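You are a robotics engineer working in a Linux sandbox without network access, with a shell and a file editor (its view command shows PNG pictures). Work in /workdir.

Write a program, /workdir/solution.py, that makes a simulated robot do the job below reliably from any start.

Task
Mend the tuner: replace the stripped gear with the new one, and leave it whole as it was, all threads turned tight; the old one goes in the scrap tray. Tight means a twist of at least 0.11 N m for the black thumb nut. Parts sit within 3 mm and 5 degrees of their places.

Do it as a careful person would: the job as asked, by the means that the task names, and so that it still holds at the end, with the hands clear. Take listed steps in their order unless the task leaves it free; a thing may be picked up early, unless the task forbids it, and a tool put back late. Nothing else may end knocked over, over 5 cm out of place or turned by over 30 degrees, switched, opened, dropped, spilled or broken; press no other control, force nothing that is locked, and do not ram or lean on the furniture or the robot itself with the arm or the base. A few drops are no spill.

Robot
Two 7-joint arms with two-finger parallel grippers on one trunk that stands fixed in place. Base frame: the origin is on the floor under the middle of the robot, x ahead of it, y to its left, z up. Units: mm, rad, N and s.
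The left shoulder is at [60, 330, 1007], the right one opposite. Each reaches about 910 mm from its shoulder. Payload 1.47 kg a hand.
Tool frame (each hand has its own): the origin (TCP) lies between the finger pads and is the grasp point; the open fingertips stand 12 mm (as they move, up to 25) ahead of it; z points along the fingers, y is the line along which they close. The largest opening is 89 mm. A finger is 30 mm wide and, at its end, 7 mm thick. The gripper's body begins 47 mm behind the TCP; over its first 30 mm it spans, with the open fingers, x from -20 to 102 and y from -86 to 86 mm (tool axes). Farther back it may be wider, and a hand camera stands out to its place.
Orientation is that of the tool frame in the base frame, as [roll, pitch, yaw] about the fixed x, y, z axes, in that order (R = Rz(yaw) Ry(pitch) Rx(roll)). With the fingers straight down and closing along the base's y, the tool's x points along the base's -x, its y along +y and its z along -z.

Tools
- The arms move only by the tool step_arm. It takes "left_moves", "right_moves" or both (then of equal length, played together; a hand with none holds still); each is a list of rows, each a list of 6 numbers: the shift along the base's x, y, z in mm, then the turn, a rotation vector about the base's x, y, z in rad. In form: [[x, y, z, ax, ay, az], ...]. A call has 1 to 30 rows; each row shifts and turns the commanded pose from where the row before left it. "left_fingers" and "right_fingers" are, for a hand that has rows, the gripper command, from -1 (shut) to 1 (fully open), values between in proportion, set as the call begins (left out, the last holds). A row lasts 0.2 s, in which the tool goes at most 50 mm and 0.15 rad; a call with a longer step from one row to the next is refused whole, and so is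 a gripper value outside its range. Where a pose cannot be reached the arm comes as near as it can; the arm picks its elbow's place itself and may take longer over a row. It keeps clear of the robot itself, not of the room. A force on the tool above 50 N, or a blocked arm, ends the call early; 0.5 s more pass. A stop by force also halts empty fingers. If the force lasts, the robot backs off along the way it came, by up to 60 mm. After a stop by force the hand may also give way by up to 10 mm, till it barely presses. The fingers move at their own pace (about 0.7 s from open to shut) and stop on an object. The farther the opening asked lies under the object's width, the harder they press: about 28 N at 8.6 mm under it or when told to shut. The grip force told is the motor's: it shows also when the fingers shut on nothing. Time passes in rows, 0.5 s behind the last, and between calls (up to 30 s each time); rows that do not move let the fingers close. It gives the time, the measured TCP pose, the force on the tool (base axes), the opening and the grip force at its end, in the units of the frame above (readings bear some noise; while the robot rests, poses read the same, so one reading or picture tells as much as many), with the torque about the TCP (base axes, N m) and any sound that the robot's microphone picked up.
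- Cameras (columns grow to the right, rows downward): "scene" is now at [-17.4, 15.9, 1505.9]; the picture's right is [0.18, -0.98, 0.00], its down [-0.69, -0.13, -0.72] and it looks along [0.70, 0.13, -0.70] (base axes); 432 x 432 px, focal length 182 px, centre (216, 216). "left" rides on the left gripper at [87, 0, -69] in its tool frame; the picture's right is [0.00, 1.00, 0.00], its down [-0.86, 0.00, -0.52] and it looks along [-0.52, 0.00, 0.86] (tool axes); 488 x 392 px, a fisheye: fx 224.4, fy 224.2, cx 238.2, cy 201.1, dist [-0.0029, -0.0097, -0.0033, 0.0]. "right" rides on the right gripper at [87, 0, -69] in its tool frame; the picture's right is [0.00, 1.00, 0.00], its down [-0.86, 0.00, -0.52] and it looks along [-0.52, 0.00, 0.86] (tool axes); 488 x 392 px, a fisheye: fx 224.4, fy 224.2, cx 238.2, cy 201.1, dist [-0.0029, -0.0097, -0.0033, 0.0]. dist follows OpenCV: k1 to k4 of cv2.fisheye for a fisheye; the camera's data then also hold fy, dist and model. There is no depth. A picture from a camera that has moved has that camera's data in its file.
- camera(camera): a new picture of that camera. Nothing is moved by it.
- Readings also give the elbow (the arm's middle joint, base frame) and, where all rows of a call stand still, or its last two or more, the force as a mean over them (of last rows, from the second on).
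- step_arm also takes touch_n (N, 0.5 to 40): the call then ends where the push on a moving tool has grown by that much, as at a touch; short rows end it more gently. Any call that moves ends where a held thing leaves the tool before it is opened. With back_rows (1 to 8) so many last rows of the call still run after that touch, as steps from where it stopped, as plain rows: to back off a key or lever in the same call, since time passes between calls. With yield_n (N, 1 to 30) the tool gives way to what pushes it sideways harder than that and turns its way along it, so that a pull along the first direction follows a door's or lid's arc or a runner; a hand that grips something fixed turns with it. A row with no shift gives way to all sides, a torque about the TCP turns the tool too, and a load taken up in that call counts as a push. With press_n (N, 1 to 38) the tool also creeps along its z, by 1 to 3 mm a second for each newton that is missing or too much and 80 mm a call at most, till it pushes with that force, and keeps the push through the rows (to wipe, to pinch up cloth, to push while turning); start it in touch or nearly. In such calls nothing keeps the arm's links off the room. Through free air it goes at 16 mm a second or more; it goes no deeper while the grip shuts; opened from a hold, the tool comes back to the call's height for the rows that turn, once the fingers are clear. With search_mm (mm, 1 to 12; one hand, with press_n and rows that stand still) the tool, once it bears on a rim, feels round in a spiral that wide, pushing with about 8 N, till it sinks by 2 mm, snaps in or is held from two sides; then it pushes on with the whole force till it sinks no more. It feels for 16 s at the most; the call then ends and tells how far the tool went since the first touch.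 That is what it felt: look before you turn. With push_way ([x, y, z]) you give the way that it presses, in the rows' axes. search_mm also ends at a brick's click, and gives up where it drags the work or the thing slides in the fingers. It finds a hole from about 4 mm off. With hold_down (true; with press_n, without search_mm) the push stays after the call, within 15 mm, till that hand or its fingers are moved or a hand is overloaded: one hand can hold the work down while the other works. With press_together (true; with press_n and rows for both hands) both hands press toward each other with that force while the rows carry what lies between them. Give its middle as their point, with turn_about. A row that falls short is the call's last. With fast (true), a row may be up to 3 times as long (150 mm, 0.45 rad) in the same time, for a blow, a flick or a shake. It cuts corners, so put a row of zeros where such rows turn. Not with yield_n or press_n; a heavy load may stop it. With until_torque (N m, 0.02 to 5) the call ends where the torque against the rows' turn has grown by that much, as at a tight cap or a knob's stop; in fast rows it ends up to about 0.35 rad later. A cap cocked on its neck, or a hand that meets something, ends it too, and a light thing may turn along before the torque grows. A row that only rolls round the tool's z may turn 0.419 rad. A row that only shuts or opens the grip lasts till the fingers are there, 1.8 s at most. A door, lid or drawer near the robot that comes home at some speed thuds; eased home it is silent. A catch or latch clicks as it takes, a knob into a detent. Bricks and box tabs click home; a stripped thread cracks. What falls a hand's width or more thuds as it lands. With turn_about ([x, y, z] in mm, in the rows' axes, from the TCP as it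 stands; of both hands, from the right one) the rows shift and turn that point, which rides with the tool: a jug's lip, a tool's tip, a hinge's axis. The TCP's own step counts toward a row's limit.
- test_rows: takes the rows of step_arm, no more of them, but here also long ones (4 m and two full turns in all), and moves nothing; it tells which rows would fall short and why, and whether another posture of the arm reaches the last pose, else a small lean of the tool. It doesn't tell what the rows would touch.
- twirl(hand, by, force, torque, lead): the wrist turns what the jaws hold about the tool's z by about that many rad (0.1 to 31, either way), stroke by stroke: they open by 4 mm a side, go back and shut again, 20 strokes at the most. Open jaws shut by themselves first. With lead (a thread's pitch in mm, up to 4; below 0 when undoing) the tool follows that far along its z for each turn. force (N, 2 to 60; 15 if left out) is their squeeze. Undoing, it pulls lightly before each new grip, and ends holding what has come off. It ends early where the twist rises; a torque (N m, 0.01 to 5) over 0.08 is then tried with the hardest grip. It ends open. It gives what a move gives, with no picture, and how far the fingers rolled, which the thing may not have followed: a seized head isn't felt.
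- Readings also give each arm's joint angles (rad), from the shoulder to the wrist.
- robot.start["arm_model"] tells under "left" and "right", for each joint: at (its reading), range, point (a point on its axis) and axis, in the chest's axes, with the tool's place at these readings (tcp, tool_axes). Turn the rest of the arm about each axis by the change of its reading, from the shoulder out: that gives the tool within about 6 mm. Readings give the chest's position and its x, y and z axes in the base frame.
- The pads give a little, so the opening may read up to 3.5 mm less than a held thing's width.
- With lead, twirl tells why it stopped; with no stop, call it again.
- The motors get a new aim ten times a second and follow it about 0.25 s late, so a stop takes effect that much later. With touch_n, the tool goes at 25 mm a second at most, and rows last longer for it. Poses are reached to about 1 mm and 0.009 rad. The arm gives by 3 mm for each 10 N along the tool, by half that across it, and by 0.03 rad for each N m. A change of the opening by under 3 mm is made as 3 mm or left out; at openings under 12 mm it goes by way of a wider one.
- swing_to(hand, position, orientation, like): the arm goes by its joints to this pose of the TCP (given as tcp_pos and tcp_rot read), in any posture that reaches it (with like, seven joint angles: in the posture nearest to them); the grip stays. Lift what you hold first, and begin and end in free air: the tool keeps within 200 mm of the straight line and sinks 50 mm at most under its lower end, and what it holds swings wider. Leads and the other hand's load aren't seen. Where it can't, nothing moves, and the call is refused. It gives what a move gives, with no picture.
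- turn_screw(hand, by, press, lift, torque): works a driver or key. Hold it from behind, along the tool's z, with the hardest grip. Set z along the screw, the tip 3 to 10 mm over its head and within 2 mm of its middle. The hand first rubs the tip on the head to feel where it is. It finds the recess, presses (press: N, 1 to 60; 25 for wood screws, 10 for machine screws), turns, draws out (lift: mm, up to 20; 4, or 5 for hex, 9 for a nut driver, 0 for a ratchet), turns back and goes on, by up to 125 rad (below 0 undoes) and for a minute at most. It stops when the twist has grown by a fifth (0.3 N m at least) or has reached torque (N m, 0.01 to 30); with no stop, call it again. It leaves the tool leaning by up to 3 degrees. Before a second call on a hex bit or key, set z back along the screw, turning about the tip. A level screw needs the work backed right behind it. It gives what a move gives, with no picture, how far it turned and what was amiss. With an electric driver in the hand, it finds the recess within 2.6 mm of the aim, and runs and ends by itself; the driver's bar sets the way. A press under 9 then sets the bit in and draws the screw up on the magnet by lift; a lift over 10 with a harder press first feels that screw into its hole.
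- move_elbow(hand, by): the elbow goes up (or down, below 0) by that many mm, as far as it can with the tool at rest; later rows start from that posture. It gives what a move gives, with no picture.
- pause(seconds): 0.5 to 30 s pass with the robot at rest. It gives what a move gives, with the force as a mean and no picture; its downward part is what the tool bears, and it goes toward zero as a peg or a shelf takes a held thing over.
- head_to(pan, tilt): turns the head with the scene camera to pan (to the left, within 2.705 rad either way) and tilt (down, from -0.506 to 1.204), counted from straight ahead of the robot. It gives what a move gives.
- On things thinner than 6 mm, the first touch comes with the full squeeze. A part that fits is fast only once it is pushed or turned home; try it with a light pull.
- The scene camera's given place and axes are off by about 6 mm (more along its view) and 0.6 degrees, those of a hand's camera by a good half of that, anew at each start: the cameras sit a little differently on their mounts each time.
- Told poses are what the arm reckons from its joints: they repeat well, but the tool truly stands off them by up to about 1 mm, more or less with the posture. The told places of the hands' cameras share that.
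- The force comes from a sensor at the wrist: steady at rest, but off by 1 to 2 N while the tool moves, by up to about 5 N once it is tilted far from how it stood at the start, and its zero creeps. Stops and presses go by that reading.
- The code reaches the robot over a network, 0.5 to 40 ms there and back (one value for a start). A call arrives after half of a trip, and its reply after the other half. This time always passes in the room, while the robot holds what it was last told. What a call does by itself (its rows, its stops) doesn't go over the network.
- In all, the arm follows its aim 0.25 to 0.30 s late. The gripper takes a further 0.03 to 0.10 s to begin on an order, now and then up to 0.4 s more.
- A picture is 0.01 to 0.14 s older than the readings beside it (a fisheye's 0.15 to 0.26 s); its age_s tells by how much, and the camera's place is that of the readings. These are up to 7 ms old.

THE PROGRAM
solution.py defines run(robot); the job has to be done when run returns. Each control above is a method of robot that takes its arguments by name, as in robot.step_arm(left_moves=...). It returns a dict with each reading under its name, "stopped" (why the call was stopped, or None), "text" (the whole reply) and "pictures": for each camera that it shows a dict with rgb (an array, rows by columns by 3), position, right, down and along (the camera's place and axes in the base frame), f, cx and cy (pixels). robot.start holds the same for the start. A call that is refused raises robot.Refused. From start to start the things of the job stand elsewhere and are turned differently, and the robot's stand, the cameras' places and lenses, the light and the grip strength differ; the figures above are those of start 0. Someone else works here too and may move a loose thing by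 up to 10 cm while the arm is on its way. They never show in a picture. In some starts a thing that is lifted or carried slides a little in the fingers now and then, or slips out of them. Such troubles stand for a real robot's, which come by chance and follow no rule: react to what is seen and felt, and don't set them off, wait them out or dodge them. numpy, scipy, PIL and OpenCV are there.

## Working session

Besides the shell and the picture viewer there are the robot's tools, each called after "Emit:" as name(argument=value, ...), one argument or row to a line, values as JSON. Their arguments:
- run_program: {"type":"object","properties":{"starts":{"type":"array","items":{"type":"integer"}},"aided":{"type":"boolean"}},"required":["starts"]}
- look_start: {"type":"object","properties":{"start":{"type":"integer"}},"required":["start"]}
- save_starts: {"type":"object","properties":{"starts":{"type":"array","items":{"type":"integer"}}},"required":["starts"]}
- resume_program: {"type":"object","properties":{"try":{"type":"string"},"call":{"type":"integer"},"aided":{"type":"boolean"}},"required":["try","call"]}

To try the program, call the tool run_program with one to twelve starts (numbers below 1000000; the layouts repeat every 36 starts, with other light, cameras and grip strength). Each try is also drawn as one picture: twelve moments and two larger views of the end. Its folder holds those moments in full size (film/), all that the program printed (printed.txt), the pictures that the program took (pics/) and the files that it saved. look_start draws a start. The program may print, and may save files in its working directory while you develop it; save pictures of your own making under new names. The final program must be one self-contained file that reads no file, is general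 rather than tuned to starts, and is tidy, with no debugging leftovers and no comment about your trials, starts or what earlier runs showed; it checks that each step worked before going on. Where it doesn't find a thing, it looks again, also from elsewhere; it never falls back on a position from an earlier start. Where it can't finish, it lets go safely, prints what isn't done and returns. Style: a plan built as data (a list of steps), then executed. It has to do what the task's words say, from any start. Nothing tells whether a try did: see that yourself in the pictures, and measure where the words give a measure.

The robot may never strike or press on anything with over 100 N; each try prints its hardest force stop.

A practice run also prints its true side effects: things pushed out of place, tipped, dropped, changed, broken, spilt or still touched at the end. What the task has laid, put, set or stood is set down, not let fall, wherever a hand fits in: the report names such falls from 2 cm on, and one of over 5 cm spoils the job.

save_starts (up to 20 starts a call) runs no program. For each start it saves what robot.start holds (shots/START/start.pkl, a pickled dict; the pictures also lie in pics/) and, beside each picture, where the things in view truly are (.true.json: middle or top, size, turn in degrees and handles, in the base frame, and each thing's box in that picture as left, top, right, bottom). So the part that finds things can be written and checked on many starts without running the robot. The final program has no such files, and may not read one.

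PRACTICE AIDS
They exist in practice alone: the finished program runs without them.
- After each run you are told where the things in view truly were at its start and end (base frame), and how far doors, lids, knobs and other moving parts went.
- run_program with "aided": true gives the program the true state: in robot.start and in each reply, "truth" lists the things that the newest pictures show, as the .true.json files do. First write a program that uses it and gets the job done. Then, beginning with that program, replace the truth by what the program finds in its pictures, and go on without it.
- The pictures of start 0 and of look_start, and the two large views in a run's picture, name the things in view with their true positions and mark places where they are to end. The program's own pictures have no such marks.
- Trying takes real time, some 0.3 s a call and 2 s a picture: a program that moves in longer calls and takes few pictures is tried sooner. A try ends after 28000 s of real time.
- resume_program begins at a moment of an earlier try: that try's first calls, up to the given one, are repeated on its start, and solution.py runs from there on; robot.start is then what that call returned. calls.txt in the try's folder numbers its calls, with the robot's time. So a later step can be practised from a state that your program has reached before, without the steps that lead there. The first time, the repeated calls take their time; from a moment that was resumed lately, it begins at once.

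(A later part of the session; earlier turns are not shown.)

```bash
cd /workdir && cat p2_job.py
```

```text
# ---------------------------------------------------------------- an arm

class Hand:
    """One arm. It keeps track of the commanded pose, since rows count from that one."""

    def __init__(self, robot, name):
        self.robot, self.name = robot, name
        self.side = 1 if name == "left" else -1
        self.shoulder = np.array([60.0, 330.0 * self.side, 1007.0])
        self.home = HOME * [1, self.side, 1]
        self.mount = np.zeros(7)
        self.reply = robot.start
        self.adopt_measured_pose()

    def reading(self, key):
        return np.array(self.reply[f"{self.name}_{key}"])

    @property
    def position(self):
        return self.reading("tcp_pos")

    @property
    def turn(self):
        return Rot.from_euler("xyz", self.reading("tcp_rot"))

    @property
    def opening(self):
        return float(self.reading("opening"))

    @property
    def lies_level(self):
        return self.lean > LOW_LEAN - 0.1

    def measured_angles(self):
        yaw, lean, _ = (self.turn * attitude(0).inv()).as_euler("ZYX")
        rough = self.bearing(self.position) + self.side * (PI + self.reading("joint angles")[6])
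        return rough + wrap(yaw - rough), lean

    def adopt_measured_pose(self):
        self.aim, self.aim_turn = self.position, self.turn
        self.yaw, self.lean = self.measured_angles()

    def bearing(self, point):
        return np.arctan2(*(point - self.shoulder)[1::-1])

    def yaw_range(self, point):
        return sorted(self.bearing(point) + self.side * roll for roll in WRIST_ROLL)

    def yaws_like(self, yaw, period, point):
        low, high = self.yaw_range(point)
        return list(np.arange(low + (yaw - low) % period, high, period))

    def yaw_near(self, yaw, point):
        middle = self.facing_back(point)
        return np.clip(middle + wrap(yaw - middle), *self.yaw_range(point))

    def facing_back(self, point):
        """The yaw at which the camera is on the far side of the fingers."""
        return self.bearing(point) + self.side * PI

    def reaches(self, point, yaw=0.0, lean=0.0):
        return np.linalg.norm(point - WRIST_BEHIND * attitude(yaw, lean).apply(UP) - self.shoulder) < WRIST_REACH

    def lean_to_reach(self, point, yaw):
        """The least lean at which the hand gets to the point, or None."""
        leans = np.arange(17 if abs(yaw - self.facing_back(point)) < 0.8 else 1) * 0.05
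        return next((lean for lean in leans if self.reaches(point, yaw, lean)), None)

    def pulled_in(self, point):
        """The nearest point toward the shoulder that the upright hand gets to."""
        steps = (point - back * heading(self.bearing(point)) for back in range(0, 600, 5))
        return next(filter(self.reaches, steps))

    def step(self, rows, opening=None, **options):
        """Plays the rows; tells whether they ran to their end."""
        options[f"{self.name}_moves"] = np.array(rows, float).tolist()
        if opening is not None:
            options[f"{self.name}_fingers"] = 2 * opening / WIDE - 1
        self.reply = self.robot.step_arm(**options)
        stopped = self.reply["stopped"]
        if stopped or "press_n" in options:
            self.adopt_measured_pose()
        require("left the tool" not in (stopped or ""), "the part slipped out of the fingers")
        return not stopped

    def move(self, point, yaw=None, lean=0.0, opening=None, stride=40.0, **options):
        """A straight move, stride mm a row at most; tells whether it ran to its end."""
        yaw = self.yaw if yaw is None else yaw
        shift, turn = point - self.aim, self.aim_turn
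        count = int(max(np.linalg.norm(shift) / stride, (abs(yaw - self.yaw) + abs(lean - self.lean)) / 0.13)) + 1
        rows = []
        for share in np.arange(1, count + 1) / count:
            before, turn = turn, attitude(self.yaw + share * (yaw - self.yaw), self.lean + share * (lean - self.lean))
            rows.append(np.r_[shift / count, (turn * before.inv()).as_rotvec()])
        rows += [np.zeros(6)] * 2
        if not all(self.step(rows[k:k + 30], opening, **options) for k in range(0, len(rows), 30)):
            return False
        if np.linalg.norm(self.position - point) > 4:
            self.adopt_measured_pose()
            return False
        self.aim = (point + self.position) / 2
        self.aim_turn = Rot.from_rotvec((self.turn * turn.inv()).as_rotvec() / 2) * turn
        self.yaw, self.lean = yaw, lean
        return True

    def go(self, point, yaw=None, lean=0.0, opening=None, stride=40.0):
        require(self.move(point, yaw, lean, opening, stride), "the hand did not get where it was sent")

    def lower(self, z, stride, touch):
        """Goes down to z or until it touches something; tells whether it did."""
        return not self.move(level(self.aim, z), self.yaw, self.lean, stride=stride, touch_n=touch)

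    def roll(self, by, rise=0.0, rate=0.4, **options):
        """Rolls the upright hand by rate rad a row at most; tells whether it ran to its end."""
        count = int(abs(by) / rate) + 1
        for first in range(0, count, 30):
            rows = min(30, count - first)
            if not self.step([[0, 0, rise / count, 0, 0, by / count]] * rows, **options):
                return False
            self.aim = self.aim + rise * rows / count * UP
            self.aim_turn = posed(by * rows / count) * self.aim_turn
            self.yaw += by * rows / count
        return True

    def raise_elbow(self):
        """Swings to its home in a posture from which all joints have room."""
        turn = attitude(self.facing_back(self.home)).as_euler("xyz")
        with contextlib.suppress(self.robot.Refused):
            self.reply = self.robot.swing_to(hand=self.name, position=self.home.tolist(), orientation=turn.tolist(), like=ELBOW_UP)
        self.adopt_measured_pose()

    def set_opening(self, opening):
        self.step([np.zeros(6)], opening)

    def holds(self, part):
        return part.width - 4.5 < self.opening < part.width + 1.5 and self.reading("grasp_force") > 8

    def look(self):
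        return View(self.robot.camera(camera=self.name)["pictures"][self.name], self.mount, self.opening)


def tips_under(lean):
    """How far the lowest corner of the fingertips lies under the TCP."""
    return FINGER_AHEAD * np.cos(lean) + FINGER_WIDTH / 2 * abs(np.sin(lean))


def grip_offset(part, tilt, lean, shift):
    """The part's middle in the tool frame, when the fingertips are just clear of what it lies on."""
    low_corner = shift * np.sin(lean) + FINGER_WIDTH / 2 * abs(np.sin(lean))
    depth = (part.under(tilt) - low_corner) / np.cos(lean) - TIP_GAP * np.cos(lean)
    return np.array([shift, 0, FINGER_AHEAD - min(depth, 8)])


def viewpoint(point, yaw, aside):
    return point + STAND_OFF * heading(yaw) + aside * heading(yaw + PI / 2)


def intrusion(points, opening):
    """How far these points, given in the tool frame, stand inside the gripper."""
    x, y, z = points.T
    past_pads = abs(y) - opening / 2
    fingers = np.interp(past_pads, [FINGER_THICKNESS + 3, 20, 50], [0, 35, 70])
    body = np.where((x > -50) & (x < 125) & (abs(y) < 75), 70, 1000)
    room = np.where((abs(x) < FINGER_WIDTH / 2 + 3) & (past_pads > -5) & (past_pads < 50), fingers, body)
    return np.maximum(FINGER_AHEAD - z - room, 0)


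# ---------------------------------------------------------------- the job

@dataclass
class Grip:
    """A part in the fingers: its middle in the tool frame, and its tilt and twist against the upright hand."""
    part: Part
    offset: np.ndarray
    tilt: float = 0.0
    twist: float = 0.0
    true: bool = False      # held as it must be to go onto the stud


class Job:
    def __init__(self, robot):
        self.robot = robot
        self.hands = [Hand(robot, "left"), Hand(robot, "right")]
        self.hand = None
        self.searches = 0
        self.stud = None        # its foot, at the bench's height
        self.worm_yaw = None
        self.tray = None        # middle and yaw
        self.drill = np.zeros((0, 3))   # points of the bench under the drill
        self.bare = np.zeros((0, 3))    # and points of bare bench, 10 mm apart
        self.survey = []
        self.last_seen = {}
        self.grip = None
        self.failed_grips = []  # place and yaw
        self.undone = 0.0       # the nut's turn from its seat
        self.unloaded = np.zeros(2)     # what the wrist reads as upward force and as twist when it bears nothing

    @property
    def bench(self):
        return self.stud[2]

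    @property
    def button(self):
        """The point of the bench under the tuner's button."""
        return self.stud + posed(self.worm_yaw).apply([*BUTTON, 0])

    @property
    def work_yaw(self):
        """The yaw at which the fingers close along the worm, with the camera away from it if the wrist allows."""
        return min(self.hand.yaws_like(self.worm_yaw, PI, self.stud), key=lambda yaw: abs(wrap(yaw - self.worm_yaw)))

    @property
    def gear_shift(self):
        """Where along the tool's x a gear is held so that the fingers clear the worm."""
        return -4.5 * np.sign(np.cos(self.work_yaw - self.worm_yaw))

    # ---- moving about and looking

    def carry_height(self, lean=0.0):
        return self.bench + CARRY + 20 * abs(lean)

    def rise(self, more=0.0):
        """Goes up to the carrying height; a level hand first backs out."""
        hand = self.hand
        height = self.carry_height(hand.lean) + more
        if hand.aim[2] > height - 2:
            return
        if hand.lies_level:
            hand.move(hand.aim - 55 * hand.turn.apply(UP), hand.yaw, hand.lean, stride=10)
        if not hand.move(level(hand.aim, height), hand.yaw, hand.lean, stride=15):
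            hand.go(hand.pulled_in(level(hand.aim, height)), stride=15)

    def travel(self, point, yaw, lean=0.0, opening=None):
        """Up, and across to a place over the point."""
        self.rise()
        self.hand.go(level(point, max(point[2], self.carry_height(lean))), yaw, lean, opening)

    def go_home(self):
        hand = self.hand
        self.rise(60 * hand.lies_level)
        hand.move(hand.pulled_in(level(hand.aim, self.bench + 170)))
        hand.move(hand.home, hand.facing_back(hand.home))

    def straighten_arm(self):
        """Some ways leave the arm twisted, with a joint near its end."""
        if self.hand.lies_level or (abs(self.hand.reading("joint angles")[[0, 2, 4]]) > [1.3, 1.8, 1.6]).any():
            self.go_home()
            self.hand.raise_elbow()

    def hits_drill(self, place, yaw):
        along, across = along_across(self.drill, place, yaw)
        return ((along > -120) & (along < 45) & (abs(across) < np.interp(along, [-90, -40], [55, 95]))).any()

    def viewing_yaw(self, point):
        """A yaw at which the hand has room to look at the point and sees much bench, which keeps the exposure right."""
        hand = self.hand

        def cost(yaw):
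            places = [viewpoint(level(point, self.bench + CARRY), yaw, aside) for aside in (-40, 40)]
            bench = (apart(self.bare, point + 100 * heading(yaw)) < 120).sum() / 450
            return sum(5 * self.hits_drill(place, yaw) + apart(place, hand.pulled_in(place)) / 40 for place in places) \
                - bench + 0.08 * abs(yaw - hand.yaw) + 0.08 * abs(yaw - hand.facing_back(point))

        return min(np.linspace(*hand.yaw_range(point), 23)[1:-1], key=cost)

    def look_down_at(self, point, yaw, height=CARRY, aside=0.0):
        hand = self.hand
        place = viewpoint(level(point, self.bench + height), yaw, aside)
        while self.hits_drill(place, yaw):
            place += 5 * heading(np.arctan2(*(place - self.drill.mean(0))[1::-1]))
        lean = hand.lean_to_reach(place + 20 * UP, yaw)
        if lean is None or lean > 0.5:
            place, lean = hand.pulled_in(place), 0.0
        self.rise()
        hand.move(level(place, max(place[2], self.carry_height(lean))), yaw, lean, None if self.grip else WIDE)
        require(not hand.reply["stopped"], "the hand met something on its way")
        return hand.look()

    def look_under_button(self, point):
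        away = point - self.button + 20 * heading(self.worm_yaw - PI / 2)
        sides = np.arctan2(away[1], away[0]) + np.array([-0.55, 0.55])
        places = [point + 110 * heading(side) for side in sides]
        return [self.look_down_at(place, self.hand.yaw_near(side + PI, place)) for side, place in zip(sides, places)]

    def look_from_two_sides(self, point):
        if apart(point, self.button) < BUTTON_RADIUS + 22:
            return self.look_under_button(point)
        yaw = self.viewing_yaw(point)
        side = np.sign((self.hand.aim - point) @ heading(yaw + PI / 2)) or 1
        return [self.look_down_at(point, yaw, CARRY, aside) for aside in (40 * side, -40 * side)]

    def looks_around(self, point):
        """Pictures from many sides, for a thing that is not where it was."""
        for centre in (point, self.stud):
            for swing in (0.0, 2.1, -2.1):
                yield self.look_down_at(centre, self.hand.facing_back(centre) + swing, 190)
            yield from self.look_under_button(self.button)
        for turn in np.arange(4) * PI / 2:
            centre = self.stud + 130 * heading(self.worm_yaw + turn)
            yield self.look_down_at(centre, self.hand.facing_back(centre), 150)

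    def heights(self, points, views):
        """How high things stand over the bench at a grid of points."""
        heights = np.where(np.any([view.bare(points) for view in views], axis=0), 0.0, UNKNOWN_HEIGHT)
        if self.tray:
            inset = tray_inset(points, self.tray)
            heights = np.where((inset > 0) & (heights > 0), np.where(inset > 7, TRAY_FLOOR, TRAY_RIM), heights)
        tuner = tuner_heights(*along_across(points, self.stud, self.worm_yaw))
        heights = np.where(tuner > 0, tuner, heights)
        if len(self.drill):
            heights[spatial.KDTree(self.drill).query(points, distance_upper_bound=20)[0] < 20] = 200
        return heights

    def free_spot(self, room, lane=0.0):
        """A spot of bare bench near the tuner, the room round it, and a yaw along which a lane beside it is as free.

        The lane is for a leaning hand. It runs aslant of the arm, which keeps the wrist bent.
        """
        hand = self.hand
        points = lattice(self.stud, 240, 2.0)
        taken = ndimage.binary_opening(self.heights(points, self.survey) > 0, iterations=2)
        for part, place in self.last_seen.items():
            if not (self.grip and self.grip.part is part):
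                taken |= apart(points, place) < part.width / 2 + 5
        clear = ndimage.distance_transform_edt(np.pad(~taken, 1))[1:-1, 1:-1] * 2.0
        spots = []
        for yaw in hand.facing_back(self.stud) + np.array([-1.3, -0.9, 0.9, 1.3]):
            free = np.min([ndimage.shift(clear, -heading(yaw)[:2] * far / 2, order=1) for far in np.linspace(0, lane, 4)], axis=0)
< truncated lines 331-601 >
    def turn_nut(self, amount, rate, **options):
        """Turns the gripped nut along its thread, undoing if amount is above 0; tells whether nothing stopped it."""
        hand = self.hand
        way = int(np.sign(amount))
        first, last = hand.yaw_range(self.stud)[::way]
        while way * amount > 0.005:
            if way * (last - hand.yaw) < min(0.1, way * amount):
                self.grip_nut(first)
            by = way * min(way * amount, way * (last - hand.yaw))
            before = hand.yaw
            free = hand.roll(by, LEAD * by, rate, **options)
            self.undone += hand.yaw - before
            amount -= by
            if not free:
                return False
        return True

    def twist_after(self, turn):
        self.turn_nut(turn, 0.2)
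        return abs(self.hand.reading("moment")[2] - self.unloaded[1])

    def break_nut_loose(self):
        """While the nut is tight the fingers slip over its flats, and each flat gives it a push."""
        undone = self.undone
        for _ in range(30):
            self.turn_nut(2 * FLAT, 0.4)
            self.undone = undone
            if np.mean([self.twist_after(FLAT / 4) for _ in range(4)]) < 0.04:
                return
        raise Trouble("the nut is too tight for the fingers")

    def nut_lifts_free(self):
        """Lifts the gripped nut a little, and puts it back if the tuner hangs on."""
        hand = self.hand
        start, depth = hand.aim, hand.position[2] - self.bench - self.nut_bottom() - NUT.height / 2
        self.last_seen[NUT] = self.stud
        hand.go(start + 4 * UP, stride=1.5)
        hand.step([np.zeros(6)] * 5)
        if hand.reading("ft_force")[2] - self.unloaded[0] < -0.65 * TUNER_WEIGHT:
            hand.go(start, stride=1)
            return False
        self.grip, self.undone = Grip(NUT, np.array([0, 0, depth])), THREAD
        return True

    def nut_is_on_thread(self):
        """Looks and feels. A nut that is loose on the stud is lifted off, and turned over if it slid down."""
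        view = self.measure_tuner()
        bottom = self.feel_top() - NUT.height
        pose = fit_flat([view], NUT, self.stud + (bottom + NUT.height / 2) * UP)
        if bottom < NUT_SEAT - 4 or pose.fit < 0.55 or apart(pose.middle, self.stud) > 3:
            return False
        too_high = bottom - self.nut_bottom()
        if abs(too_high) < 2:
            return True
        self.undone = (bottom - NUT_SEAT) / LEAD
        self.grip_nut(self.work_yaw)
        if not self.nut_lifts_free():
            return True
        if too_high < 0:
            self.turn_over()
        return False

    def wind_up(self):
        """Turns on in small steps while the twist grows; tells whether the nut got tight."""
        twists = []
        while len(twists) < 45 and (len(twists) < 6 or max(twists) > 0.06):
            twists.append(self.twist_after(-0.025))
            if twists[-1] >= TIGHT:
                return True
        return len(twists) == 45 and np.sort(twists)[-3:].mean() >= TIGHT_ENOUGH

    # ---- the steps

    def find_tuner(self):
        shift = np.array([25.0, -35.0, -15.0]) * self.searches
        if self.searches:
            self.robot.head_to(pan=self.robot.start["head pan, tilt"][0] + 0.3 * (-1) ** self.searches, tilt=0.8)
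        self.searches += 1
        for hand in self.hands:
            place = np.array([330.0, 210.0, 1170.0]) + shift
            hand.go(place * [1, hand.side, 1], hand.side * 0.05, -0.4, WIDE)
        views = [hand.look() for hand in self.hands] + [View(self.robot.camera(camera="scene")["pictures"]["scene"])]
        ahead = np.array([550.0, 0.0, 0.0])
        ahead[2] = find_bench_height(views, ahead, np.arange(700, 980, 5.0))
        tray = find_tray(views, ahead)
        others = ([tray[0]] if tray else []) + [place for view in views[:2] for place in part_guesses(view, NEW_GEAR, ahead)[:1]]
        for guess in tuner_guesses(views, ahead)[:3]:
            near = [place for place in others if apart(place, guess) < 270]
            worker, idle = sorted(self.hands, key=lambda hand: max([apart(guess, hand.shoulder) + 60]
                                                                   + [apart(place, hand.shoulder) for place in near]))
            if apart(guess, worker.shoulder) < 720 and self.inspect(guess, worker, idle):
                return
        raise Trouble("the tuner is nowhere to be seen")

    def inspect(self, guess, worker, idle):
        """Whether a closer look shows the tuner at guess."""
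        rest = np.array([290.0, 380.0 * idle.side, 1150.0])
        idle.go(rest, idle.bearing(rest) + idle.side * WRIST_ROLL[0])
        if worker is not self.hand:
            worker.raise_elbow()
        self.hand, self.stud = worker, guess
        yaw = worker.facing_back(guess)
        self.survey = [self.look_down_at(guess + 30 * heading(yaw), yaw, 210, aside) for aside in (40, -40)]
        bench = find_bench_height(self.survey, guess, guess[2] + np.arange(-90, 91, 3.0))
        fits = [match_tuner(view, level(guess, bench)) for view in self.survey]
        self.stud, self.worm_yaw, fit = max(fits, key=lambda found: found[2])
        return fit > 0.6 and apart(fits[0][0], fits[1][0]) < 12

    def survey_bench(self):
        hand = self.hand
        for roll, height in ((4.7, 170), (1.6, 170), (0.6, 115)):
            self.travel(hand.pulled_in(self.stud + height * UP), hand.bearing(self.stud) + hand.side * roll, opening=WIDE)
            self.survey.append(hand.look())
        hand.mount = calibrate(self.survey, self.stud, hand.mount, (24, 4))
        self.stud, self.worm_yaw, _ = max((match_tuner(view, self.stud) for view in self.survey[:2]), key=lambda found: found[2])
        self.shift_bench(-self.survey[0].told.apply(hand.mount[:3])[2])
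        self.tray = find_tray(self.survey, self.stud)
        self.drill = drill_base(self.survey, self.stud)
        points = lattice(self.stud, 400, 10)
        self.bare = points[np.any([view.bare(points) for view in self.survey], axis=0)]
        gears = [place for view in self.survey for place in part_guesses(view, NEW_GEAR, self.stud + 5 * UP)[:2]]
        if gears:
            self.last_seen[NEW_GEAR] = max(gears, key=lambda place: (apart(np.array(gears), place) < 10).sum())

    def shift_bench(self, rise):
        """The pictures cannot tell a higher bench from a lower camera: this moves both."""
        self.stud = self.stud + rise * UP
        self.hand.mount[:3] += self.survey[0].told.inv().apply(rise * UP)
        for view in self.survey:
            view.set_mount(self.hand.mount)

    def feel_height(self):
        self.shift_bench(self.feel_top(SHUT, 16) - NUT_SEAT - NUT.height)
        require(abs(self.feel_top(SHUT) - NUT_SEAT - NUT.height) < 1, "the fingertips did not meet the top of the nut")

    def calibrate_closely(self):
        hand = self.hand
        spot, room, _ = self.free_spot(66)
        height = 28 if room > 62 else 55
        low, high = hand.yaw_range(spot)
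        self.travel(spot, low, opening=WIDE)
        views = [hand.look()]
        require(hand.move(spot + height * UP, stride=10, touch_n=4), "the free spot was not free")
        for yaw in np.linspace(low, high, 4):
            hand.roll(yaw - hand.yaw)
            hand.go(spot + height * UP, yaw)
            views.append(hand.look())
        self.rise()
        hand.mount = calibrate(self.survey + views, (self.stud + spot) / 2, hand.mount, (4, 3))
        self.survey += views[:1]

    def unscrew_nut(self):
        hand = self.hand
        if self.grip:
            return
        self.measure_tuner()
        if self.undone >= THREAD and self.feel_top() < NUT_CATCH:
            return
        low, high = hand.yaw_range(self.stud)
        self.grip_nut(self.work_yaw)
        self.break_nut_loose()
        require(self.turn_nut(max(THREAD + 1.5 - (high - low) - self.undone, 0.01), 0.4), "the nut jams")
        for _ in range(8):
            self.grip_nut(low)
            require(self.turn_nut(high - low, 0.4), "the nut jams")
            if self.nut_lifts_free():
                return
        raise Trouble("the nut does not come off")

    def nut_lies_aside(self):
        middle = self.find(NUT)[0].middle
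        return middle[2] < self.bench + 7 and apart(middle, self.stud) > 45

    def park_nut(self):
        if not self.grip:
            if self.nut_lies_aside():
                return
            self.pick_up(NUT)
        self.lay_on_bench()

    def check_nut_parked(self):
        require(self.nut_lies_aside(), "the nut does not lie on the bench")

    def take_old_gear(self):
        if self.grip:
            return
        self.find_tray()
        self.measure_tuner()
        if OLD_GEAR in self.last_seen:
            top = self.feel_top()
            if top < GEAR_SEAT + 6:
                return self.pick_up(OLD_GEAR)
        else:
            top = GEAR_SEAT + OLD_GEAR.height
        self.take_from_stud(OLD_GEAR, top)

    def take_from_stud(self, gear, top):
        pose = Pose(self.stud + (top - gear.height / 2) * UP, self.worm_yaw, 0.0, 1.0)
        self.last_seen[gear] = pose.middle
        self.take(gear, pose, self.work_yaw, 0.0, self.gear_shift, look=False)

    def scrap_old_gear(self):
        hand = self.hand
        for _ in range(3):
            spot = level(self.tray[0], self.bench + TRAY_FLOOR)
            yaw = hand.facing_back(spot)
            lean = hand.lean_to_reach(level(spot, self.carry_height(0.3)), yaw)
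            require(lean is not None, "the scrap tray is out of reach")
            self.travel(self.resting_place(spot, yaw, lean), yaw, lean)
            if tray_is_at(hand.look(), self.tray):
                return self.set_down(spot, yaw, lean)
            self.find_tray()
        raise Trouble("the scrap tray is not where it seems to be")

    def check_old_gear_scrapped(self):
        pose, views = self.find(OLD_GEAR)
        self.tray = find_tray(views, self.tray[0]) or self.tray
        require(tray_inset(pose.middle, self.tray) > 12 and pose.middle[2] < self.bench + TRAY_RIM,
                "the stripped gear is not in the tray")

    def take_new_gear(self):
        if not self.grip:
            self.measure_tuner()
            if apart(self.last_seen.get(NEW_GEAR, np.zeros(3)), self.stud) < 15:
                top = self.feel_top()
                if top > GEAR_SEAT + 6:
                    self.take_from_stud(NEW_GEAR, top)
        self.fetch(NEW_GEAR)

    def check_hub_is_up(self):
        hand = self.hand
        view = hand.look()
        offset, _ = self.seen_in_hand(view, self.grip.offset[2])
        if hub_contrast(view, hand.position + hand.turn.apply(offset)) < 0.03:
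            self.turn_over()
            raise Trouble("the new gear lay upside down, so it was turned over")

    def fit_new_gear(self):
        hand = self.hand
        bottom = self.lower_onto_stud(GEAR_SEAT - 2, 3)
        for twist in (0.0, 0.06, -0.12):
            if bottom is None or bottom < GEAR_SEAT + 1.5:
                break
            if twist:
                hand.go(hand.aim + 2 * UP, hand.yaw + twist)
            bottom = self.feel_for_hole(6, 3)
        self.release()

    def check_new_gear_seated(self):
        self.measure_tuner()
        require(abs(self.feel_top() - GEAR_SEAT - NEW_GEAR.height) < 1.5, "the new gear is not on its seat")

    def start_nut(self):
        hand = self.hand
        if not self.grip and apart(self.last_seen[NUT], self.stud) < 15 and self.nut_is_on_thread():
            return
        self.fetch(NUT)
        bottom = self.lower_onto_stud(NUT_SEAT + 2, 2)
        if bottom is None:
            self.turn_over()
            raise Trouble("the nut slid down the stud, so it was turned over")
        if bottom > NUT_CATCH + 1.2:
            self.feel_for_hole(4, 2.5)
        self.undone = THREAD
        self.turn_nut(max(hand.yaw_range(self.stud)[0] - hand.yaw, -2.5), 0.4)
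        self.release()
        require(self.nut_is_on_thread(), "the nut's thread did not catch")

    def tighten_nut(self):
        self.grip_nut(self.hand.yaw_range(self.stud)[1])
        self.turn_nut(min(3.5 - self.undone, -0.01), 0.4)
        while self.undone > -10:
            if not self.turn_nut(-10.1 - self.undone, 0.05, until_torque=0.05) and self.wind_up():
                return self.release()
        self.undone = THREAD
        raise Trouble("the nut turned without getting tight")

    def check_tuner_whole(self):
        self.measure_tuner()
        require(abs(self.feel_top() - NUT_SEAT - NUT.height) < 1.5, "the nut is not down on the gear")

    def clear_hands(self):
        self.go_home()
        self.hand.go(self.hand.home, opening=WIDE)

    # ---- when a step goes wrong

    def recover(self):
        """Gets the hand clear; it keeps hold only of a loose part."""
        if self.hand:
            self.hand.adopt_measured_pose()
            if not (self.grip and self.hand.holds(self.grip.part)):
                self.release()
            self.straighten_arm()
            self.rise()

    def give_up(self):
        if self.grip:
            self.lay_on_bench()
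        if self.hand:
            self.clear_hands()


# ---------------------------------------------------------------- the plan

@dataclass(frozen=True)
class Step:
    what: str
    actions: tuple          # each raises Trouble unless it worked
    tries: int


PLAN = [
    Step("find the tuner", (Job.find_tuner,), 4),
    Step("survey the bench", (Job.survey_bench,), 2),
    Step("feel the tuner's height", (Job.feel_height,), 2),
    Step("calibrate the hand's camera", (Job.calibrate_closely,), 2),
    Step("take the thumb nut off and lay it aside",
         (Job.unscrew_nut, Job.park_nut, Job.check_nut_parked), 8),
    Step("put the stripped gear in the scrap tray",
         (Job.straighten_arm, Job.take_old_gear, Job.scrap_old_gear, Job.check_old_gear_scrapped), 12),
    Step("seat the new gear",
         (Job.straighten_arm, Job.take_new_gear, Job.check_hub_is_up, Job.fit_new_gear, Job.check_new_gear_seated), 20),
    Step("screw the thumb nut on tight",
         (Job.straighten_arm, Job.start_nut, Job.tighten_nut, Job.check_tuner_whole), 20),
    Step("take the hands away", (Job.clear_hands,), 2),
]


def attempt(job, what, actions):
    try:
        for action in actions:
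            action(job)
    except Exception as trouble:
        print(f"{what}: {trouble}")
        return False
    return True


def carry_out(job, step):
    for _ in range(step.tries):
        if attempt(job, step.what, step.actions):
            return True
        attempt(job, "get the hand clear", (Job.recover,))
    return False


def run(robot):
    job = Job(robot)
    for number, step in enumerate(PLAN):
        if not carry_out(job, step):
            attempt(job, "let go", (Job.give_up,))
            print("Not done: " + "; ".join(left.what for left in PLAN[number:]))
            return
    print("The tuner is mended.")
```

```bash
cd /workdir && sed -n 328,603p p2_job.py
```

```text
        spots = []
        for yaw in hand.facing_back(self.stud) + np.array([-1.3, -0.9, 0.9, 1.3]):
            free = np.min([ndimage.shift(clear, -heading(yaw)[:2] * far / 2, order=1) for far in np.linspace(0, lane, 4)], axis=0)
            worth = 10 * np.minimum(free, room) * (apart(points, hand.shoulder) < 650 - 0.6 * lane) - apart(points, self.stud)
            best = np.unravel_index(np.argmax(worth), worth.shape)
            spots.append((worth[best], points[best], free[best], yaw))
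        _, spot, free, yaw = max(spots, key=lambda found: found[0])
        require(free > 25, "there is no free spot on the bench")
        return spot, free, yaw

    def measure_tuner(self):
        """Looks straight down at the plate, which has some play in its block."""
        self.travel(self.stud + (CAMERA[0] - 7) * heading(self.work_yaw), self.work_yaw)
        view = self.hand.look()
        stud, yaw, fit = match_plate(view, self.stud, self.worm_yaw)
        require(fit > 0.22, "the tuner does not sit in its block as it did")
        self.stud, self.worm_yaw = stud, yaw
        return view

    def find_tray(self):
        last = level(self.tray[0] if self.tray else self.stud, self.bench)
        yaw = self.hand.facing_back(last)
        for view in itertools.chain([self.look_down_at(last + 30 * heading(yaw), yaw, 110)], self.looks_around(last)):
            tray = find_tray([view], last)
            if tray:
                self.tray = tray
                return
        raise Trouble("the scrap tray is nowhere to be seen")

    def find(self, part):
        """The part's pose, and the two views that show it. The search widens from where it was last seen."""
        last = level(self.last_seen.get(part, self.stud), self.bench + part.height / 2)
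        places, tried, farther, radius = [last], [], self.looks_around(last), 130
        while len(tried) < 14:
            near = [place for place in places if apart(place, last) < radius and all(apart(place, old) > 25 for old in tried)]
            if near:
                tried.append(near[0])
                views = self.look_from_two_sides(near[0])
                pose = self.pose_near(part, near[0], views)
                if pose:
                    self.last_seen[part] = pose.middle
                    return pose, views
            else:
                views, radius = list(itertools.islice(farther, 1)), radius + 15
                if not views:
                    break
            places += [place for view in views for place in part_guesses(view, part, last)[:3] if self.may_lie_at(place)]
        raise Trouble(f"the {part.name} is nowhere to be seen")

    def may_lie_at(self, place):
        return apart(place, self.hand.shoulder) < 880 and (apart(self.drill, place) > 10).all()

    def pose_near(self, part, place, views):
        poses = []
        for ordered in (views, views[::-1]):
            guesses = [guess for guess in part_guesses(ordered[0], part, place, 150) if apart(guess, place) < 50]
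            poses += [find_part(ordered, part, guess) for guess in guesses[:3]
                      if all(apart(guess, pose.middle) > 5 for pose in poses)]
        poses = [pose for pose in poses if pose.fit > 0.45 and not self.is_something_else(part, pose)]
        return max(poses, key=lambda pose: pose.fit, default=None)

    def is_something_else(self, part, pose):
        """Whether what was taken for the part is the black worm, rests on nothing, or lay there all along."""
        if pose.middle[2] < self.bench + part.under(pose.tilt) - 4:
            return True
        if apart(pose.middle, self.stud) < 90:
            return part is NUT and np.linalg.norm(pose.middle - self.stud - 20 * heading(self.worm_yaw) - 45 * UP) < 7
        place = level(pose.middle, self.bench + part.height / 2)
        old = any(apart(spot, place) < 12 for view in self.survey for spot in part_guesses(view, part, place, 110))
        return pose.middle[2] > self.bench + 40 or (old and (pose.tilt or part is not NEW_GEAR))

    # ---- picking up and setting down

    def failures(self, middle, yaw):
        """How often a grip like this one has failed."""
        return sum(apart(place, middle) < 5 and abs(wrap(yaw - other, PI)) < 0.4 for place, other in self.failed_grips)

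    def obstacles(self, part, middle, views):
        """Points on top of the things round a part."""
        points = lattice(level(middle, self.bench), 140, 2.0)
        heights, off = self.heights(points, views), apart(points, middle)
        counts = np.where(heights == UNKNOWN_HEIGHT, (off > part.width / 2 + 3) & (off < 50), heights > 0)
        return points[counts] + heights[counts, None] * UP

    def choose_grip(self, part, pose, views):
        """Yaw, lean and shift along the tool's x of the grip that best clears all else, and if it is a true one."""
        hand = self.hand
        obstacles = self.obstacles(part, pose.middle, views) - pose.middle
        true_shift = self.gear_shift if part.toothed else 0.0
        grips = []
        for yaw in hand.yaws_like(pose.yaw, PI if pose.tilt else 2 * PI / TEETH, pose.middle):
            lean = hand.lean_to_reach(level(pose.middle, self.carry_height(0.3)), yaw)
            if lean is None:
                continue
            for shift in [-9.0] if lean else [true_shift, 9.0, -9.0]:
                square = not part.toothed or abs(wrap(yaw - pose.yaw, PI / 2)) < 0.01
                true = square and shift == true_shift and not lean and not pose.tilt
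                points = attitude(yaw, lean).inv().apply(obstacles) + grip_offset(part, pose.tilt, lean, shift)
                clash = np.sqrt(np.minimum(intrusion(points, part.width + 14), 10).sum() / 20)
                cost = clash + 3 * (not true) + 4 * self.failures(pose.middle, yaw) + 10 * lean
                grips.append((cost + 0.2 * abs(yaw - self.work_yaw), yaw, lean, shift, true))
        require(grips, f"the {part.name} is out of reach")
        return min(grips)[1:]

    def close_on(self, part, pose, yaw, lean, shift, look=True):
        """Comes at the part along the fingers and grips it."""
        hand = self.hand
        turn, offset = attitude(yaw, lean), grip_offset(part, pose.tilt, lean, shift)
        place, back = pose.middle - turn.apply(offset), -turn.apply(UP)
        before = place + (part.under(pose.tilt) + 18 + 25 * lean) * back
        self.failed_grips.append((pose.middle, yaw))
        self.travel(before, yaw, lean, part.width + 14)
        require(hand.move(before, yaw, lean, stride=5, touch_n=8), "the fingers met something on their way down")
        if look and not pose.tilt:
            again = fit_flat([hand.look()], part, pose.middle)
            require(again.fit > 0.35 and apart(again.middle, pose.middle) < 4, f"the {part.name} has moved")
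            place = again.middle - turn.apply(offset)
        hand.move(place, yaw, lean, stride=5, touch_n=4)
        require((hand.position - place) @ back < 2.5 + 2 * lean, f"the fingers met something beside the {part.name}")
        hand.set_opening(SHUT)
        require(hand.holds(part), f"the fingers missed the {part.name}")
        self.failed_grips.pop()
        self.grip = Grip(part, offset, pose.tilt * np.cos(pose.yaw - yaw) - lean)

    def take(self, part, pose, yaw, lean, shift, true=False, look=True):
        hand = self.hand
        self.close_on(part, pose, yaw, lean, shift, look)
        if true:
            depth = hand.turn.inv().apply(pose.middle - hand.position)[2]
            self.grip.offset, self.grip.twist = self.seen_in_hand(hand.look(), depth)
            self.grip.true = True
        self.rise()

    def under_button(self, part, middle, margin):
        return apart(middle, self.button) < BUTTON_RADIUS + part.width / 2 + margin and middle[2] < self.bench + 20

    def draw_out(self, part, pose):
        """Draws a part out from under the button, with the hand nearly level and aslant of the arm."""
        hand = self.hand
        yaws = hand.facing_back(pose.middle) + np.outer([-1, 1], np.linspace(0.55, 1.45, 7)).ravel()
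        yaw = min(yaws, key=lambda yaw: abs(wrap(yaw - self.worm_yaw + PI / 2)) + self.failures(pose.middle, yaw))
        self.close_on(part, pose, yaw, LOW_LEAN, -12.0)
        ways = (far * heading(yaw) for far in itertools.count(0, 2))
        way = next(way for way in ways if not self.under_button(part, pose.middle + way, 12))
        hand.go(hand.aim + way + TIP_GAP * UP, yaw, LOW_LEAN, stride=6)
        self.release()
        self.straighten_arm()

    def seen_in_hand(self, view, depth):
        """Offset and twist of the part in the upright hand, if its middle is depth ahead of the TCP."""
        hand, grip = self.hand, self.grip
        require(hand.holds(grip.part), f"the {grip.part.name} is no longer in the fingers")
        pose = fit_flat([view], grip.part, hand.position + hand.turn.apply(level(grip.offset, depth)))
        twist = wrap(pose.yaw - hand.measured_angles()[0], 2 * PI / TEETH) * grip.part.toothed
        return hand.turn.inv().apply(pose.middle - hand.position), twist

    def resting_place(self, spot, yaw, lean):
        """Where the TCP is when the held part, or a fingertip, rests on a surface at spot."""
        middle = attitude(yaw, lean).apply(self.grip.offset)
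        return spot - level(middle, min(middle[2] - self.grip.part.under(self.grip.tilt + lean), -tips_under(lean)))

    def set_down(self, spot, yaw, lean):
        hand, part = self.hand, self.grip.part
        place = self.resting_place(spot, yaw, lean)
        self.travel(place, yaw, lean)
        hand.go(place + 32 * UP, yaw, lean, stride=15)
        touched = hand.lower(place[2] + 8, 5, 4) or hand.lower(place[2] - 7, 1, 2)
        require(hand.holds(part), f"the {part.name} is no longer in the fingers")
        require(touched and hand.position[2] < place[2] + 7, "the place for the part is not as it looked")
        self.release()
        self.rise()

    def release(self):
        hand = self.hand
        if self.grip:
            self.last_seen[self.grip.part] = hand.position + hand.turn.apply(self.grip.offset)
        self.grip = None
        hand.set_opening(min(hand.opening + 12, WIDE))

    def lay_on_bench(self):
        """Sets the held part down on a free spot, leaning the hand if that is needed for it to fall flat."""
        tilt = wrap(self.grip.tilt + 0.3, PI) - 0.3
        if abs(tilt) < 0.7:
            return self.set_down(self.free_spot(38)[0], self.hand.yaw, 0.0)
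        spot, _, yaw = self.free_spot(50, 80)
        self.set_down(spot, yaw, 0.8 if tilt < 0 else -0.5)

    def turn_over(self):
        """Stands the held part on its edge and tips it on over, each time from a grip by the fingers' corner."""
        part = self.grip.part
        spot, _, yaw = self.free_spot(50, 100)
        self.set_down(spot, yaw, 0.0)
        for on_edge, lean, shift, new_lean in ((False, 1.05, -12.0, -0.35), (True, 0.9, -9.0, 0.0)):
            pose, _ = self.find(part)
            if apart(pose.middle, spot) > 30 or (abs(pose.tilt) > 1) != on_edge:
                return
            self.take(part, pose, yaw + on_edge * wrap(pose.yaw - yaw, PI), lean, shift)
            self.set_down(spot, yaw, new_lean)

    def pick_up(self, part):
        pose, views = self.find(part)
        if self.under_button(part, pose.middle, 1):
            self.draw_out(part, pose)
            pose, views = self.find(part)
        self.take(part, pose, *self.choose_grip(part, pose, views))

    def fetch(self, part):
        """Ends with the part in a true grip; one that lies badly or far off is first laid on a free spot."""
        for _ in range(4):
            if self.grip:
                self.lay_on_bench()
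            self.pick_up(part)
            if self.grip.true:
                return
        raise Trouble(f"found no good grip on the {part.name}")

    # ---- work at the stud

    def feel_top(self, opening=11.0, doubt=4.0):
        """The height of what sits round the stud; the fingertips pass the stud itself unless they are shut."""
        hand = self.hand
        place = self.stud + self.gear_shift * heading(self.work_yaw) + (FINGER_AHEAD + 0.06 * opening) * UP
        self.travel(place + (NUT_CATCH + NUT.height + doubt) * UP, self.work_yaw, opening=opening)
        hand.lower(place[2] + GEAR_SEAT + 3, 1.2, 3)
        top = hand.position[2] - place[2]
        self.rise()
        return top

    def lower_onto_stud(self, lowest, touch):
        """Lowers the held part over the stud; gives its bottom's height at a touch, or None."""
        hand, grip = self.hand, self.grip
        for _ in range(3):
            yaw = self.work_yaw - grip.twist
            self.travel(self.stud - attitude(yaw).apply(grip.offset), yaw)
            offset, twist = self.seen_in_hand(hand.look(), grip.offset[2])
            slid = apart(offset, grip.offset) > 1.2
            if offset[0] > grip.offset[0] + 1.2:    # a part that sinks in the fingers seems to move toward the camera
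                offset = CAMERA + (offset - CAMERA) * (grip.offset - CAMERA)[0] / (offset - CAMERA)[0]
            share = 1.0 if slid else 0.5
            grip.offset, grip.twist = grip.offset + share * (offset - grip.offset), grip.twist + share * (twist - grip.twist)
            if not slid:
                break
        yaw = self.work_yaw - grip.twist
        seat = self.stud - attitude(yaw).apply(grip.offset) + grip.part.height / 2 * UP
        touched = not hand.move(seat + (STUD_TOP + 1) * UP, yaw, stride=1.5, touch_n=touch)
        touched = touched or hand.lower(seat[2] + lowest, 0.7, touch)
        require(hand.holds(grip.part), f"the {grip.part.name} is no longer in the fingers")
        return self.held_bottom() if touched else None

    def held_bottom(self):
        return (self.hand.position + self.hand.turn.apply(self.grip.offset))[2] - self.grip.part.height / 2 - self.bench

    def feel_for_hole(self, press, search):
        self.hand.step([np.zeros(6)] * 10, press_n=press, search_mm=search)
        return self.held_bottom()

    def nut_bottom(self):
        """The height over the bench at which the turns so far have left the nut."""
        return NUT_SEAT + LEAD * np.clip(self.undone, 0, THREAD)

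    def grip_nut(self, yaw):
        """A new grip on the nut on its stud."""
        hand = self.hand
        if hand.aim[2] > self.carry_height() - 2:
            self.travel(self.stud, yaw, opening=NUT.width + 12)
        else:
            hand.set_opening(NUT.width + 9)
            hand.roll(yaw - hand.yaw)
        place = self.stud + (self.nut_bottom() + TIP_GAP + FINGER_AHEAD) * UP
        require(hand.move(place, yaw, stride=4, touch_n=6), "the fingers met something beside the nut")
        self.unloaded += 0.5 * (np.array([hand.reading("ft_force")[2], hand.reading("moment")[2]]) - self.unloaded)
        hand.set_opening(SHUT)
        require(hand.holds(NUT), "the fingers missed the nut on the stud")

    def turn_nut(self, amount, rate, **options):
        """Turns the gripped nut along its thread, undoing if amount is above 0; tells whether nothing stopped it."""
```

```bash
cd /workdir && sed -n 1,300p p1_vision.py
```

```text
"""Mends the tuner: thumb nut off, stripped gear into the scrap tray, new gear on, nut on and tight.

Lengths are in mm and angles in rad, in the base frame. One hand does the work, guided by its own camera.
"""
import contextlib
import itertools
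from dataclasses import dataclass

import cv2
import numpy as np
from scipy import ndimage, optimize, spatial
from scipy.spatial.transform import Rotation as Rot

PI = np.pi
UP = np.array([0.0, 0.0, 1.0])

# Heights of the tuner in its block, and of the tray, over the bench.
PLATE_TOP, GEAR_SEAT, NUT_SEAT, NUT_CATCH, STUD_TOP = 37.0, 40.0, 50.0, 55.0, 57.0
TRAY_FLOOR, TRAY_RIM = 4.0, 22.0
TRAY_SIZE = np.array([90.0, 120.0])
TEETH, TOOTH_DEPTH, HOLE = 20, 2.0, 8.2
HUB_HEIGHT, HUB_RADIUS = 2.0, 9.2
HOLE_TO_TEETH = 0.035       # from the middle of a tooth gap to the normal of the square hole's side
LEAD = 0.8 / (2 * PI)       # the nut's travel per rad
THREAD = 6 * 2 * PI         # the nut's turn from first catch to seat
TIGHT, TIGHT_ENOUGH = 0.16, 0.125   # N m: the aim, and what will do where the fingers slip first
FLAT = 2 * PI / 12          # the nut's turn from one of its flats to the next
TUNER_WEIGHT = 1.4
BUTTON, BUTTON_RADIUS = (20, -63), 20   # from the stud: toward the worm and along it
UNKNOWN_HEIGHT = 30.0       # of whatever else is on the bench

# The gripper and the arm.
FINGER_AHEAD = 24.0
FINGER_WIDTH, FINGER_THICKNESS = 30.0, 7.0
WIDE, SHUT = 89.0, 0.0
CAMERA = np.array([87.0, 0.0, -69.0])       # in the tool frame
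WRIST_BEHIND, WRIST_REACH = 247.0, 712.0
WRIST_ROLL = (0.55, 5.75)   # the hand's yaw, counted from the line from its shoulder
HOME = np.array([360.0, 200.0, 1140.0])     # of the left hand; the right one's is opposite
ELBOW_UP = [0.0, -0.5, 0.2, 2.0, 0.0, 1.6, 0.0]     # joint angles at home
TIP_GAP = 1.5               # left between the fingertips and what lies under them
STAND_OFF = 65.0            # from a thing that is looked at to the TCP
LOW_LEAN = 1.3              # at which the fingers pass under the tuner's button
CARRY = 90.0                # TCP height over the bench at which a held part clears the stud


class Trouble(Exception):
    """A step did not go as it should."""


def require(condition, trouble):
    if not condition:
        raise Trouble(trouble)


# ---------------------------------------------------------------- geometry

def heading(yaw):
    return np.array([np.cos(yaw), np.sin(yaw), 0.0])


def level(point, z):
    return np.array([point[0], point[1], z], float)


def apart(a, b):
    """Level distance."""
    return np.linalg.norm((np.asarray(a) - b)[..., :2], axis=-1)


def wrap(angle, period=2 * PI):
    return (angle + period / 2) % period - period / 2


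def along_across(points, origin, yaw):
    return (points - origin) @ heading(yaw), (points - origin) @ heading(yaw + PI / 2)


def posed(yaw, lean=0.0):
    """A turn by lean about the y axis and then by yaw about the vertical."""
    return Rot.from_euler("ZY", [yaw, lean])


def attitude(yaw, lean=0.0):
    """The tool pointing down, its camera behind the yaw's heading; lean swings the fingers to that side."""
    return posed(yaw, lean + PI)


def lattice(centre, half, pitch):
    """A level square of points; the first index runs along x."""
    steps = np.arange(-round(half / pitch), round(half / pitch) + 1) * pitch
    return centre + steps[:, None, None] * heading(0) + steps[None, :, None] * heading(PI / 2)


def ramp(values, low, high):
    return np.clip((values - low) / (high - low), 0, 1)


def blur(image, sigma):
    return cv2.GaussianBlur(np.asarray(image, np.float32), (0, 0), sigma)


def ring_mean(values, inner, outer, pitch):
    off = apart(lattice(np.zeros(3), outer, pitch), np.zeros(3))
    kernel = ((off >= inner) & (off <= outer)).astype(np.float32)
    return cv2.filter2D(np.asarray(values, np.float32), -1, kernel / kernel.sum(), borderType=cv2.BORDER_CONSTANT)


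def peak(values):
    """Index of the greatest value, to a fraction of a step."""
    index = np.array(np.unravel_index(np.argmax(values), values.shape))
    fine = index.astype(float)
    for axis, step in enumerate(np.eye(values.ndim, dtype=int)):
        if 0 < index[axis] < values.shape[axis] - 1:
            a, b, c = (values[tuple(index + k * step)] for k in (-1, 0, 1))
            fine[axis] += 0.5 * (a - c) / min(a - 2 * b + c, -1e-9)
    return fine


def best_places(scores, points, least, spacing):
    """The points at which scores has a local maximum of least or more, the best first."""
    scores = blur(scores, 1)
    tops = (scores == ndimage.maximum_filter(scores, spacing)) & (scores >= least)
    return list(points[tops][np.argsort(-scores[tops])])


def climb(score, start, steps):
    """The values near start at which score is greatest, and that score."""
    start, steps = np.array(start, float), np.array(steps, float)
    simplex = np.vstack([np.zeros(len(start)), np.eye(len(start))])
    best = optimize.minimize(lambda x: -score(start + x * steps), simplex[0], method="Nelder-Mead",
                             options=dict(initial_simplex=simplex, xatol=0.05, fatol=1e-3))
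    return start + best.x * steps, -best.fun


# ---------------------------------------------------------------- pictures

class View:
    """One picture and its camera. The mount holds the camera's error: shift, turn and share of focal length."""

    def __init__(self, picture, mount=np.zeros(7), opening=WIDE):
        self.picture, self.opening = picture, opening
        self.rgb = np.asarray(picture["rgb"], np.float32)
        self.fisheye = picture.get("model") == "fisheye"
        self.middle = np.array([picture["cx"], picture["cy"]])
        self.told = Rot.from_matrix(np.array([picture[axis] for axis in ("right", "down", "along")]).T)
        self.set_mount(mount)
        colours = self.rgb[self.shows(np.indices(self.rgb.shape[1::-1]).T)]
        light = colours.sum(-1)
        low, high = np.percentile(light, [80, 95])
        self.white = np.median(colours[(light >= low) & (light <= high)], axis=0) + 1

    def set_mount(self, mount):
        self.position = np.array(self.picture["position"]) + self.told.apply(np.array(mount[:3]))
        self.axes = (self.told * Rot.from_rotvec(np.array(mount[3:6]))).as_matrix()
        self.focal = np.array([self.picture["f"], self.picture.get("fy", self.picture["f"])]) * (1 + mount[6])

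    def bend(self, angle):
        return 1 + sum(k * angle ** (2 * i + 2) for i, k in enumerate(self.picture["dist"]))

    def project(self, points):
        local = (points - self.position) @ self.axes
        if not self.fisheye:
            return self.middle + self.focal * local[..., :2] / np.maximum(local[..., 2:], 1e-3)
        off = np.linalg.norm(local[..., :2], axis=-1, keepdims=True) + 1e-9
        angle = np.minimum(np.arctan2(off, local[..., 2:]), 1.5)
        return self.middle + self.focal * angle * self.bend(angle) * local[..., :2] / off

    def on_level(self, pixels, z):
        """Where the rays through these pixels of a hand's camera meet the height z."""
        flat = (pixels - self.middle) / self.focal
        off = np.linalg.norm(flat, axis=-1, keepdims=True) + 1e-9
        angle = off
        for _ in range(4):
            angle = off / self.bend(angle)
        rays = np.concatenate([np.sin(angle) * flat / off, np.cos(angle)], -1) @ self.axes.T
        return self.position + rays * (z - self.position[2]) / rays[..., 2:]

    def shows(self, pixels):
        """Which pixels show the room, and not the lens's rim or the gripper."""
        inside = ((pixels > 1) & (pixels < np.array(self.rgb.shape[1::-1]) - 2)).all(-1)
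        if self.fisheye:
            across, down = np.moveaxis((pixels - self.middle) / self.focal, -1, 0)
            past_pads = abs(across) - self.opening / 270
            fingers = (down > 0.05) & (past_pads > -0.07) & (past_pads < 0.12 + 1.3 * down)
            inside &= (np.hypot(across, down) < 1.0) & (down < 0.52) & ~fingers
        return inside

    def shades(self, points):
        """Red, green and blue at a grid of points, as shares of the bench's, and where they are seen."""
        pixels = self.project(points).astype(np.float32)
        colour = cv2.remap(self.rgb, pixels, None, cv2.INTER_CUBIC, borderMode=cv2.BORDER_REPLICATE)
        return np.moveaxis(np.clip(colour, 0, 255) / self.white, -1, 0), self.shows(pixels)

    def bare(self, points):
        """Where the bare bench is seen, lit or in shadow."""
        rgb, seen = self.shades(points)
        red, green, blue = (blur(channel, 1) for channel in rgb)
        return seen & (green > 0.35) & (red < 1.25 * green) & (red > 0.85 * green) & (blue > 0.7 * green)


def find_bench_height(views, centre, heights):
    """The height at which the views, laid flat, look most alike."""
    scores = np.zeros(len(heights))
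    for k, z in enumerate(heights):
        laid = [view.shades(lattice(level(centre, z), 320, 4)) for view in views]
        laid = [(blur(np.minimum(rgb[2], 1), 0.7) - blur(np.minimum(rgb[2], 1), 4), seen) for rgb, seen in laid]
        for (a, seen_a), (b, seen_b) in itertools.combinations(laid, 2):
            both = seen_a & seen_b
            scores[k] += (a * b)[both].sum() / np.sqrt(((a * a)[both].sum() + 10) * ((b * b)[both].sum() + 10))
    return np.interp(peak(scores)[0], np.arange(len(heights)), heights)


def grain_matches(views, centre, reach, pitch=0.7, half=15):
    """Pairs of pixels that show the same bit of the bench's grain: view, view, pixel, pixel."""
    points = lattice(centre, 220, pitch)
    grains, masks = [], []
    for view in views:
        (_, green, blue), _ = view.shades(points)
        grain = np.log(green + blue + 0.1)
        grains.append(blur(grain, 1) - blur(grain, 4))
        steep = apart(points, view.position) < 1.3 * (view.position[2] - centre[2])
        masks.append(ndimage.minimum_filter(ndimage.median_filter(view.bare(points), 5) & steep, 2 * half + 7))
    span = half + int(reach / pitch)
    found = []
    for i, j in itertools.combinations(range(len(views)), 2):
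        for r, c in itertools.product(range(span, len(points) - span, half + 5), repeat=2):
            if masks[i][r, c] and masks[j][r, c]:
                score = cv2.matchTemplate(grains[j][r - span:r + span + 1, c - span:c + span + 1],
                                          grains[i][r - half:r + half + 1, c - half:c + half + 1], cv2.TM_CCOEFF_NORMED)
                if score.max() > 0.55:
                    shift = np.append(peak(score) - (span - half), 0) * pitch
                    found.append((i, j, *views[i].project(points[r, c]), *views[j].project(points[r, c] + shift)))
    return np.array(found).reshape(-1, 6)


def calibrate(views, centre, mount, reaches):
    """The mount with which all views agree on the grain of a bench at centre's height."""
    unit = np.array([1, 1, 1, 0.01, 0.01, 0.01, 0.01])
    leeway = np.r_[30, 30, 30, 3, 3, 3, 1, np.ones(3 * len(views))]

    def misfit(x):
        ends = np.zeros((2, len(found), 3))
        for k, view in enumerate(views):
            view.set_mount(x[:7] * unit)
            view.position += x[7 + 3 * k:10 + 3 * k]
            for side in range(2):
                rows = found[:, side] == k
                ends[side, rows] = view.on_level(found[rows, 2 + 2 * side:4 + 2 * side], centre[2])
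        return (ends[0] - ends[1])[:, :2]

    def weighted(x):
        return np.r_[(misfit(x) * weights[:, None]).ravel(), 0.5 * x / leeway]

    for reach in reaches:
        for view in views:
            view.set_mount(mount)
        found = grain_matches(views, centre, reach)
        require(len(found) >= 60, "the bench shows too little grain to calibrate the camera")
        x = np.r_[mount / unit, np.zeros(3 * len(views))]
        weights = np.ones(len(found))
        for scale in (reach / 4, reach / 8, 0.6, 0.4):
            error = np.linalg.norm(misfit(x), axis=1)
            weights = 1 / (1 + (error / max(scale, np.percentile(error, 30))) ** 2)
            x = optimize.least_squares(weighted, x).x
        require(np.median(np.linalg.norm(misfit(x), axis=1)) < 0.6, "the views disagree on the bench's grain")
        mount = x[:7] * unit
    for view in views:
        view.set_mount(mount)
    return mount


# ---------------------------------------------------------------- the tuner and the tray

def tuner_guesses(views, centre, half=380, pitch=2.5):
    """Places that show a dark middle on a bright plate on a brown block, the likeliest first."""
    total = 0
    for view in views:
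        (top_red, _, _), _ = view.shades(lattice(centre + NUT_SEAT * UP, half, pitch))
        (red, green, blue), seen = view.shades(lattice(centre + PLATE_TOP * UP, half, pitch))
        brown = ramp(red / (blue + 0.05), 1.15, 1.5) * ramp(red, 0.15, 0.3) * ramp(green / (blue + 0.05), 0.9, 1.1)
        dark = ring_mean(ramp(top_red, 0.75, 0.45), 0, 9, pitch)
        bright = ring_mean(ramp(blue, 0.45, 0.8) * (1 - brown), 14, 24, pitch)
        alone = ring_mean(view.bare(lattice(centre + 20 * UP, half, pitch)), 70, 90, pitch)
        total = total + dark * bright * alone * ring_mean(brown * seen, 29, 37, pitch) ** 2
    return best_places(total, lattice(centre, half, pitch), 0.005, 31)


def off_plate(a, b):
    """Distance outside the plate's edge; a runs from the stud toward the worm, b along the worm."""
    a, b = abs(a - 3.5) - 20, abs(b) - 20
    return np.hypot(np.maximum(a, 0), np.maximum(b, 0)) + np.minimum(np.maximum(a, b), 0) - 4


def whole_tuner(a, b):
    worm = (abs(a - 20) < 5) & (abs(b) < 11)
    shaft = (abs(a - 20) < 2.5) & (b < -12)
    return ((off_plate(a, b) < 0) & (np.hypot(a, b) > 14) & ~worm) | shaft
```

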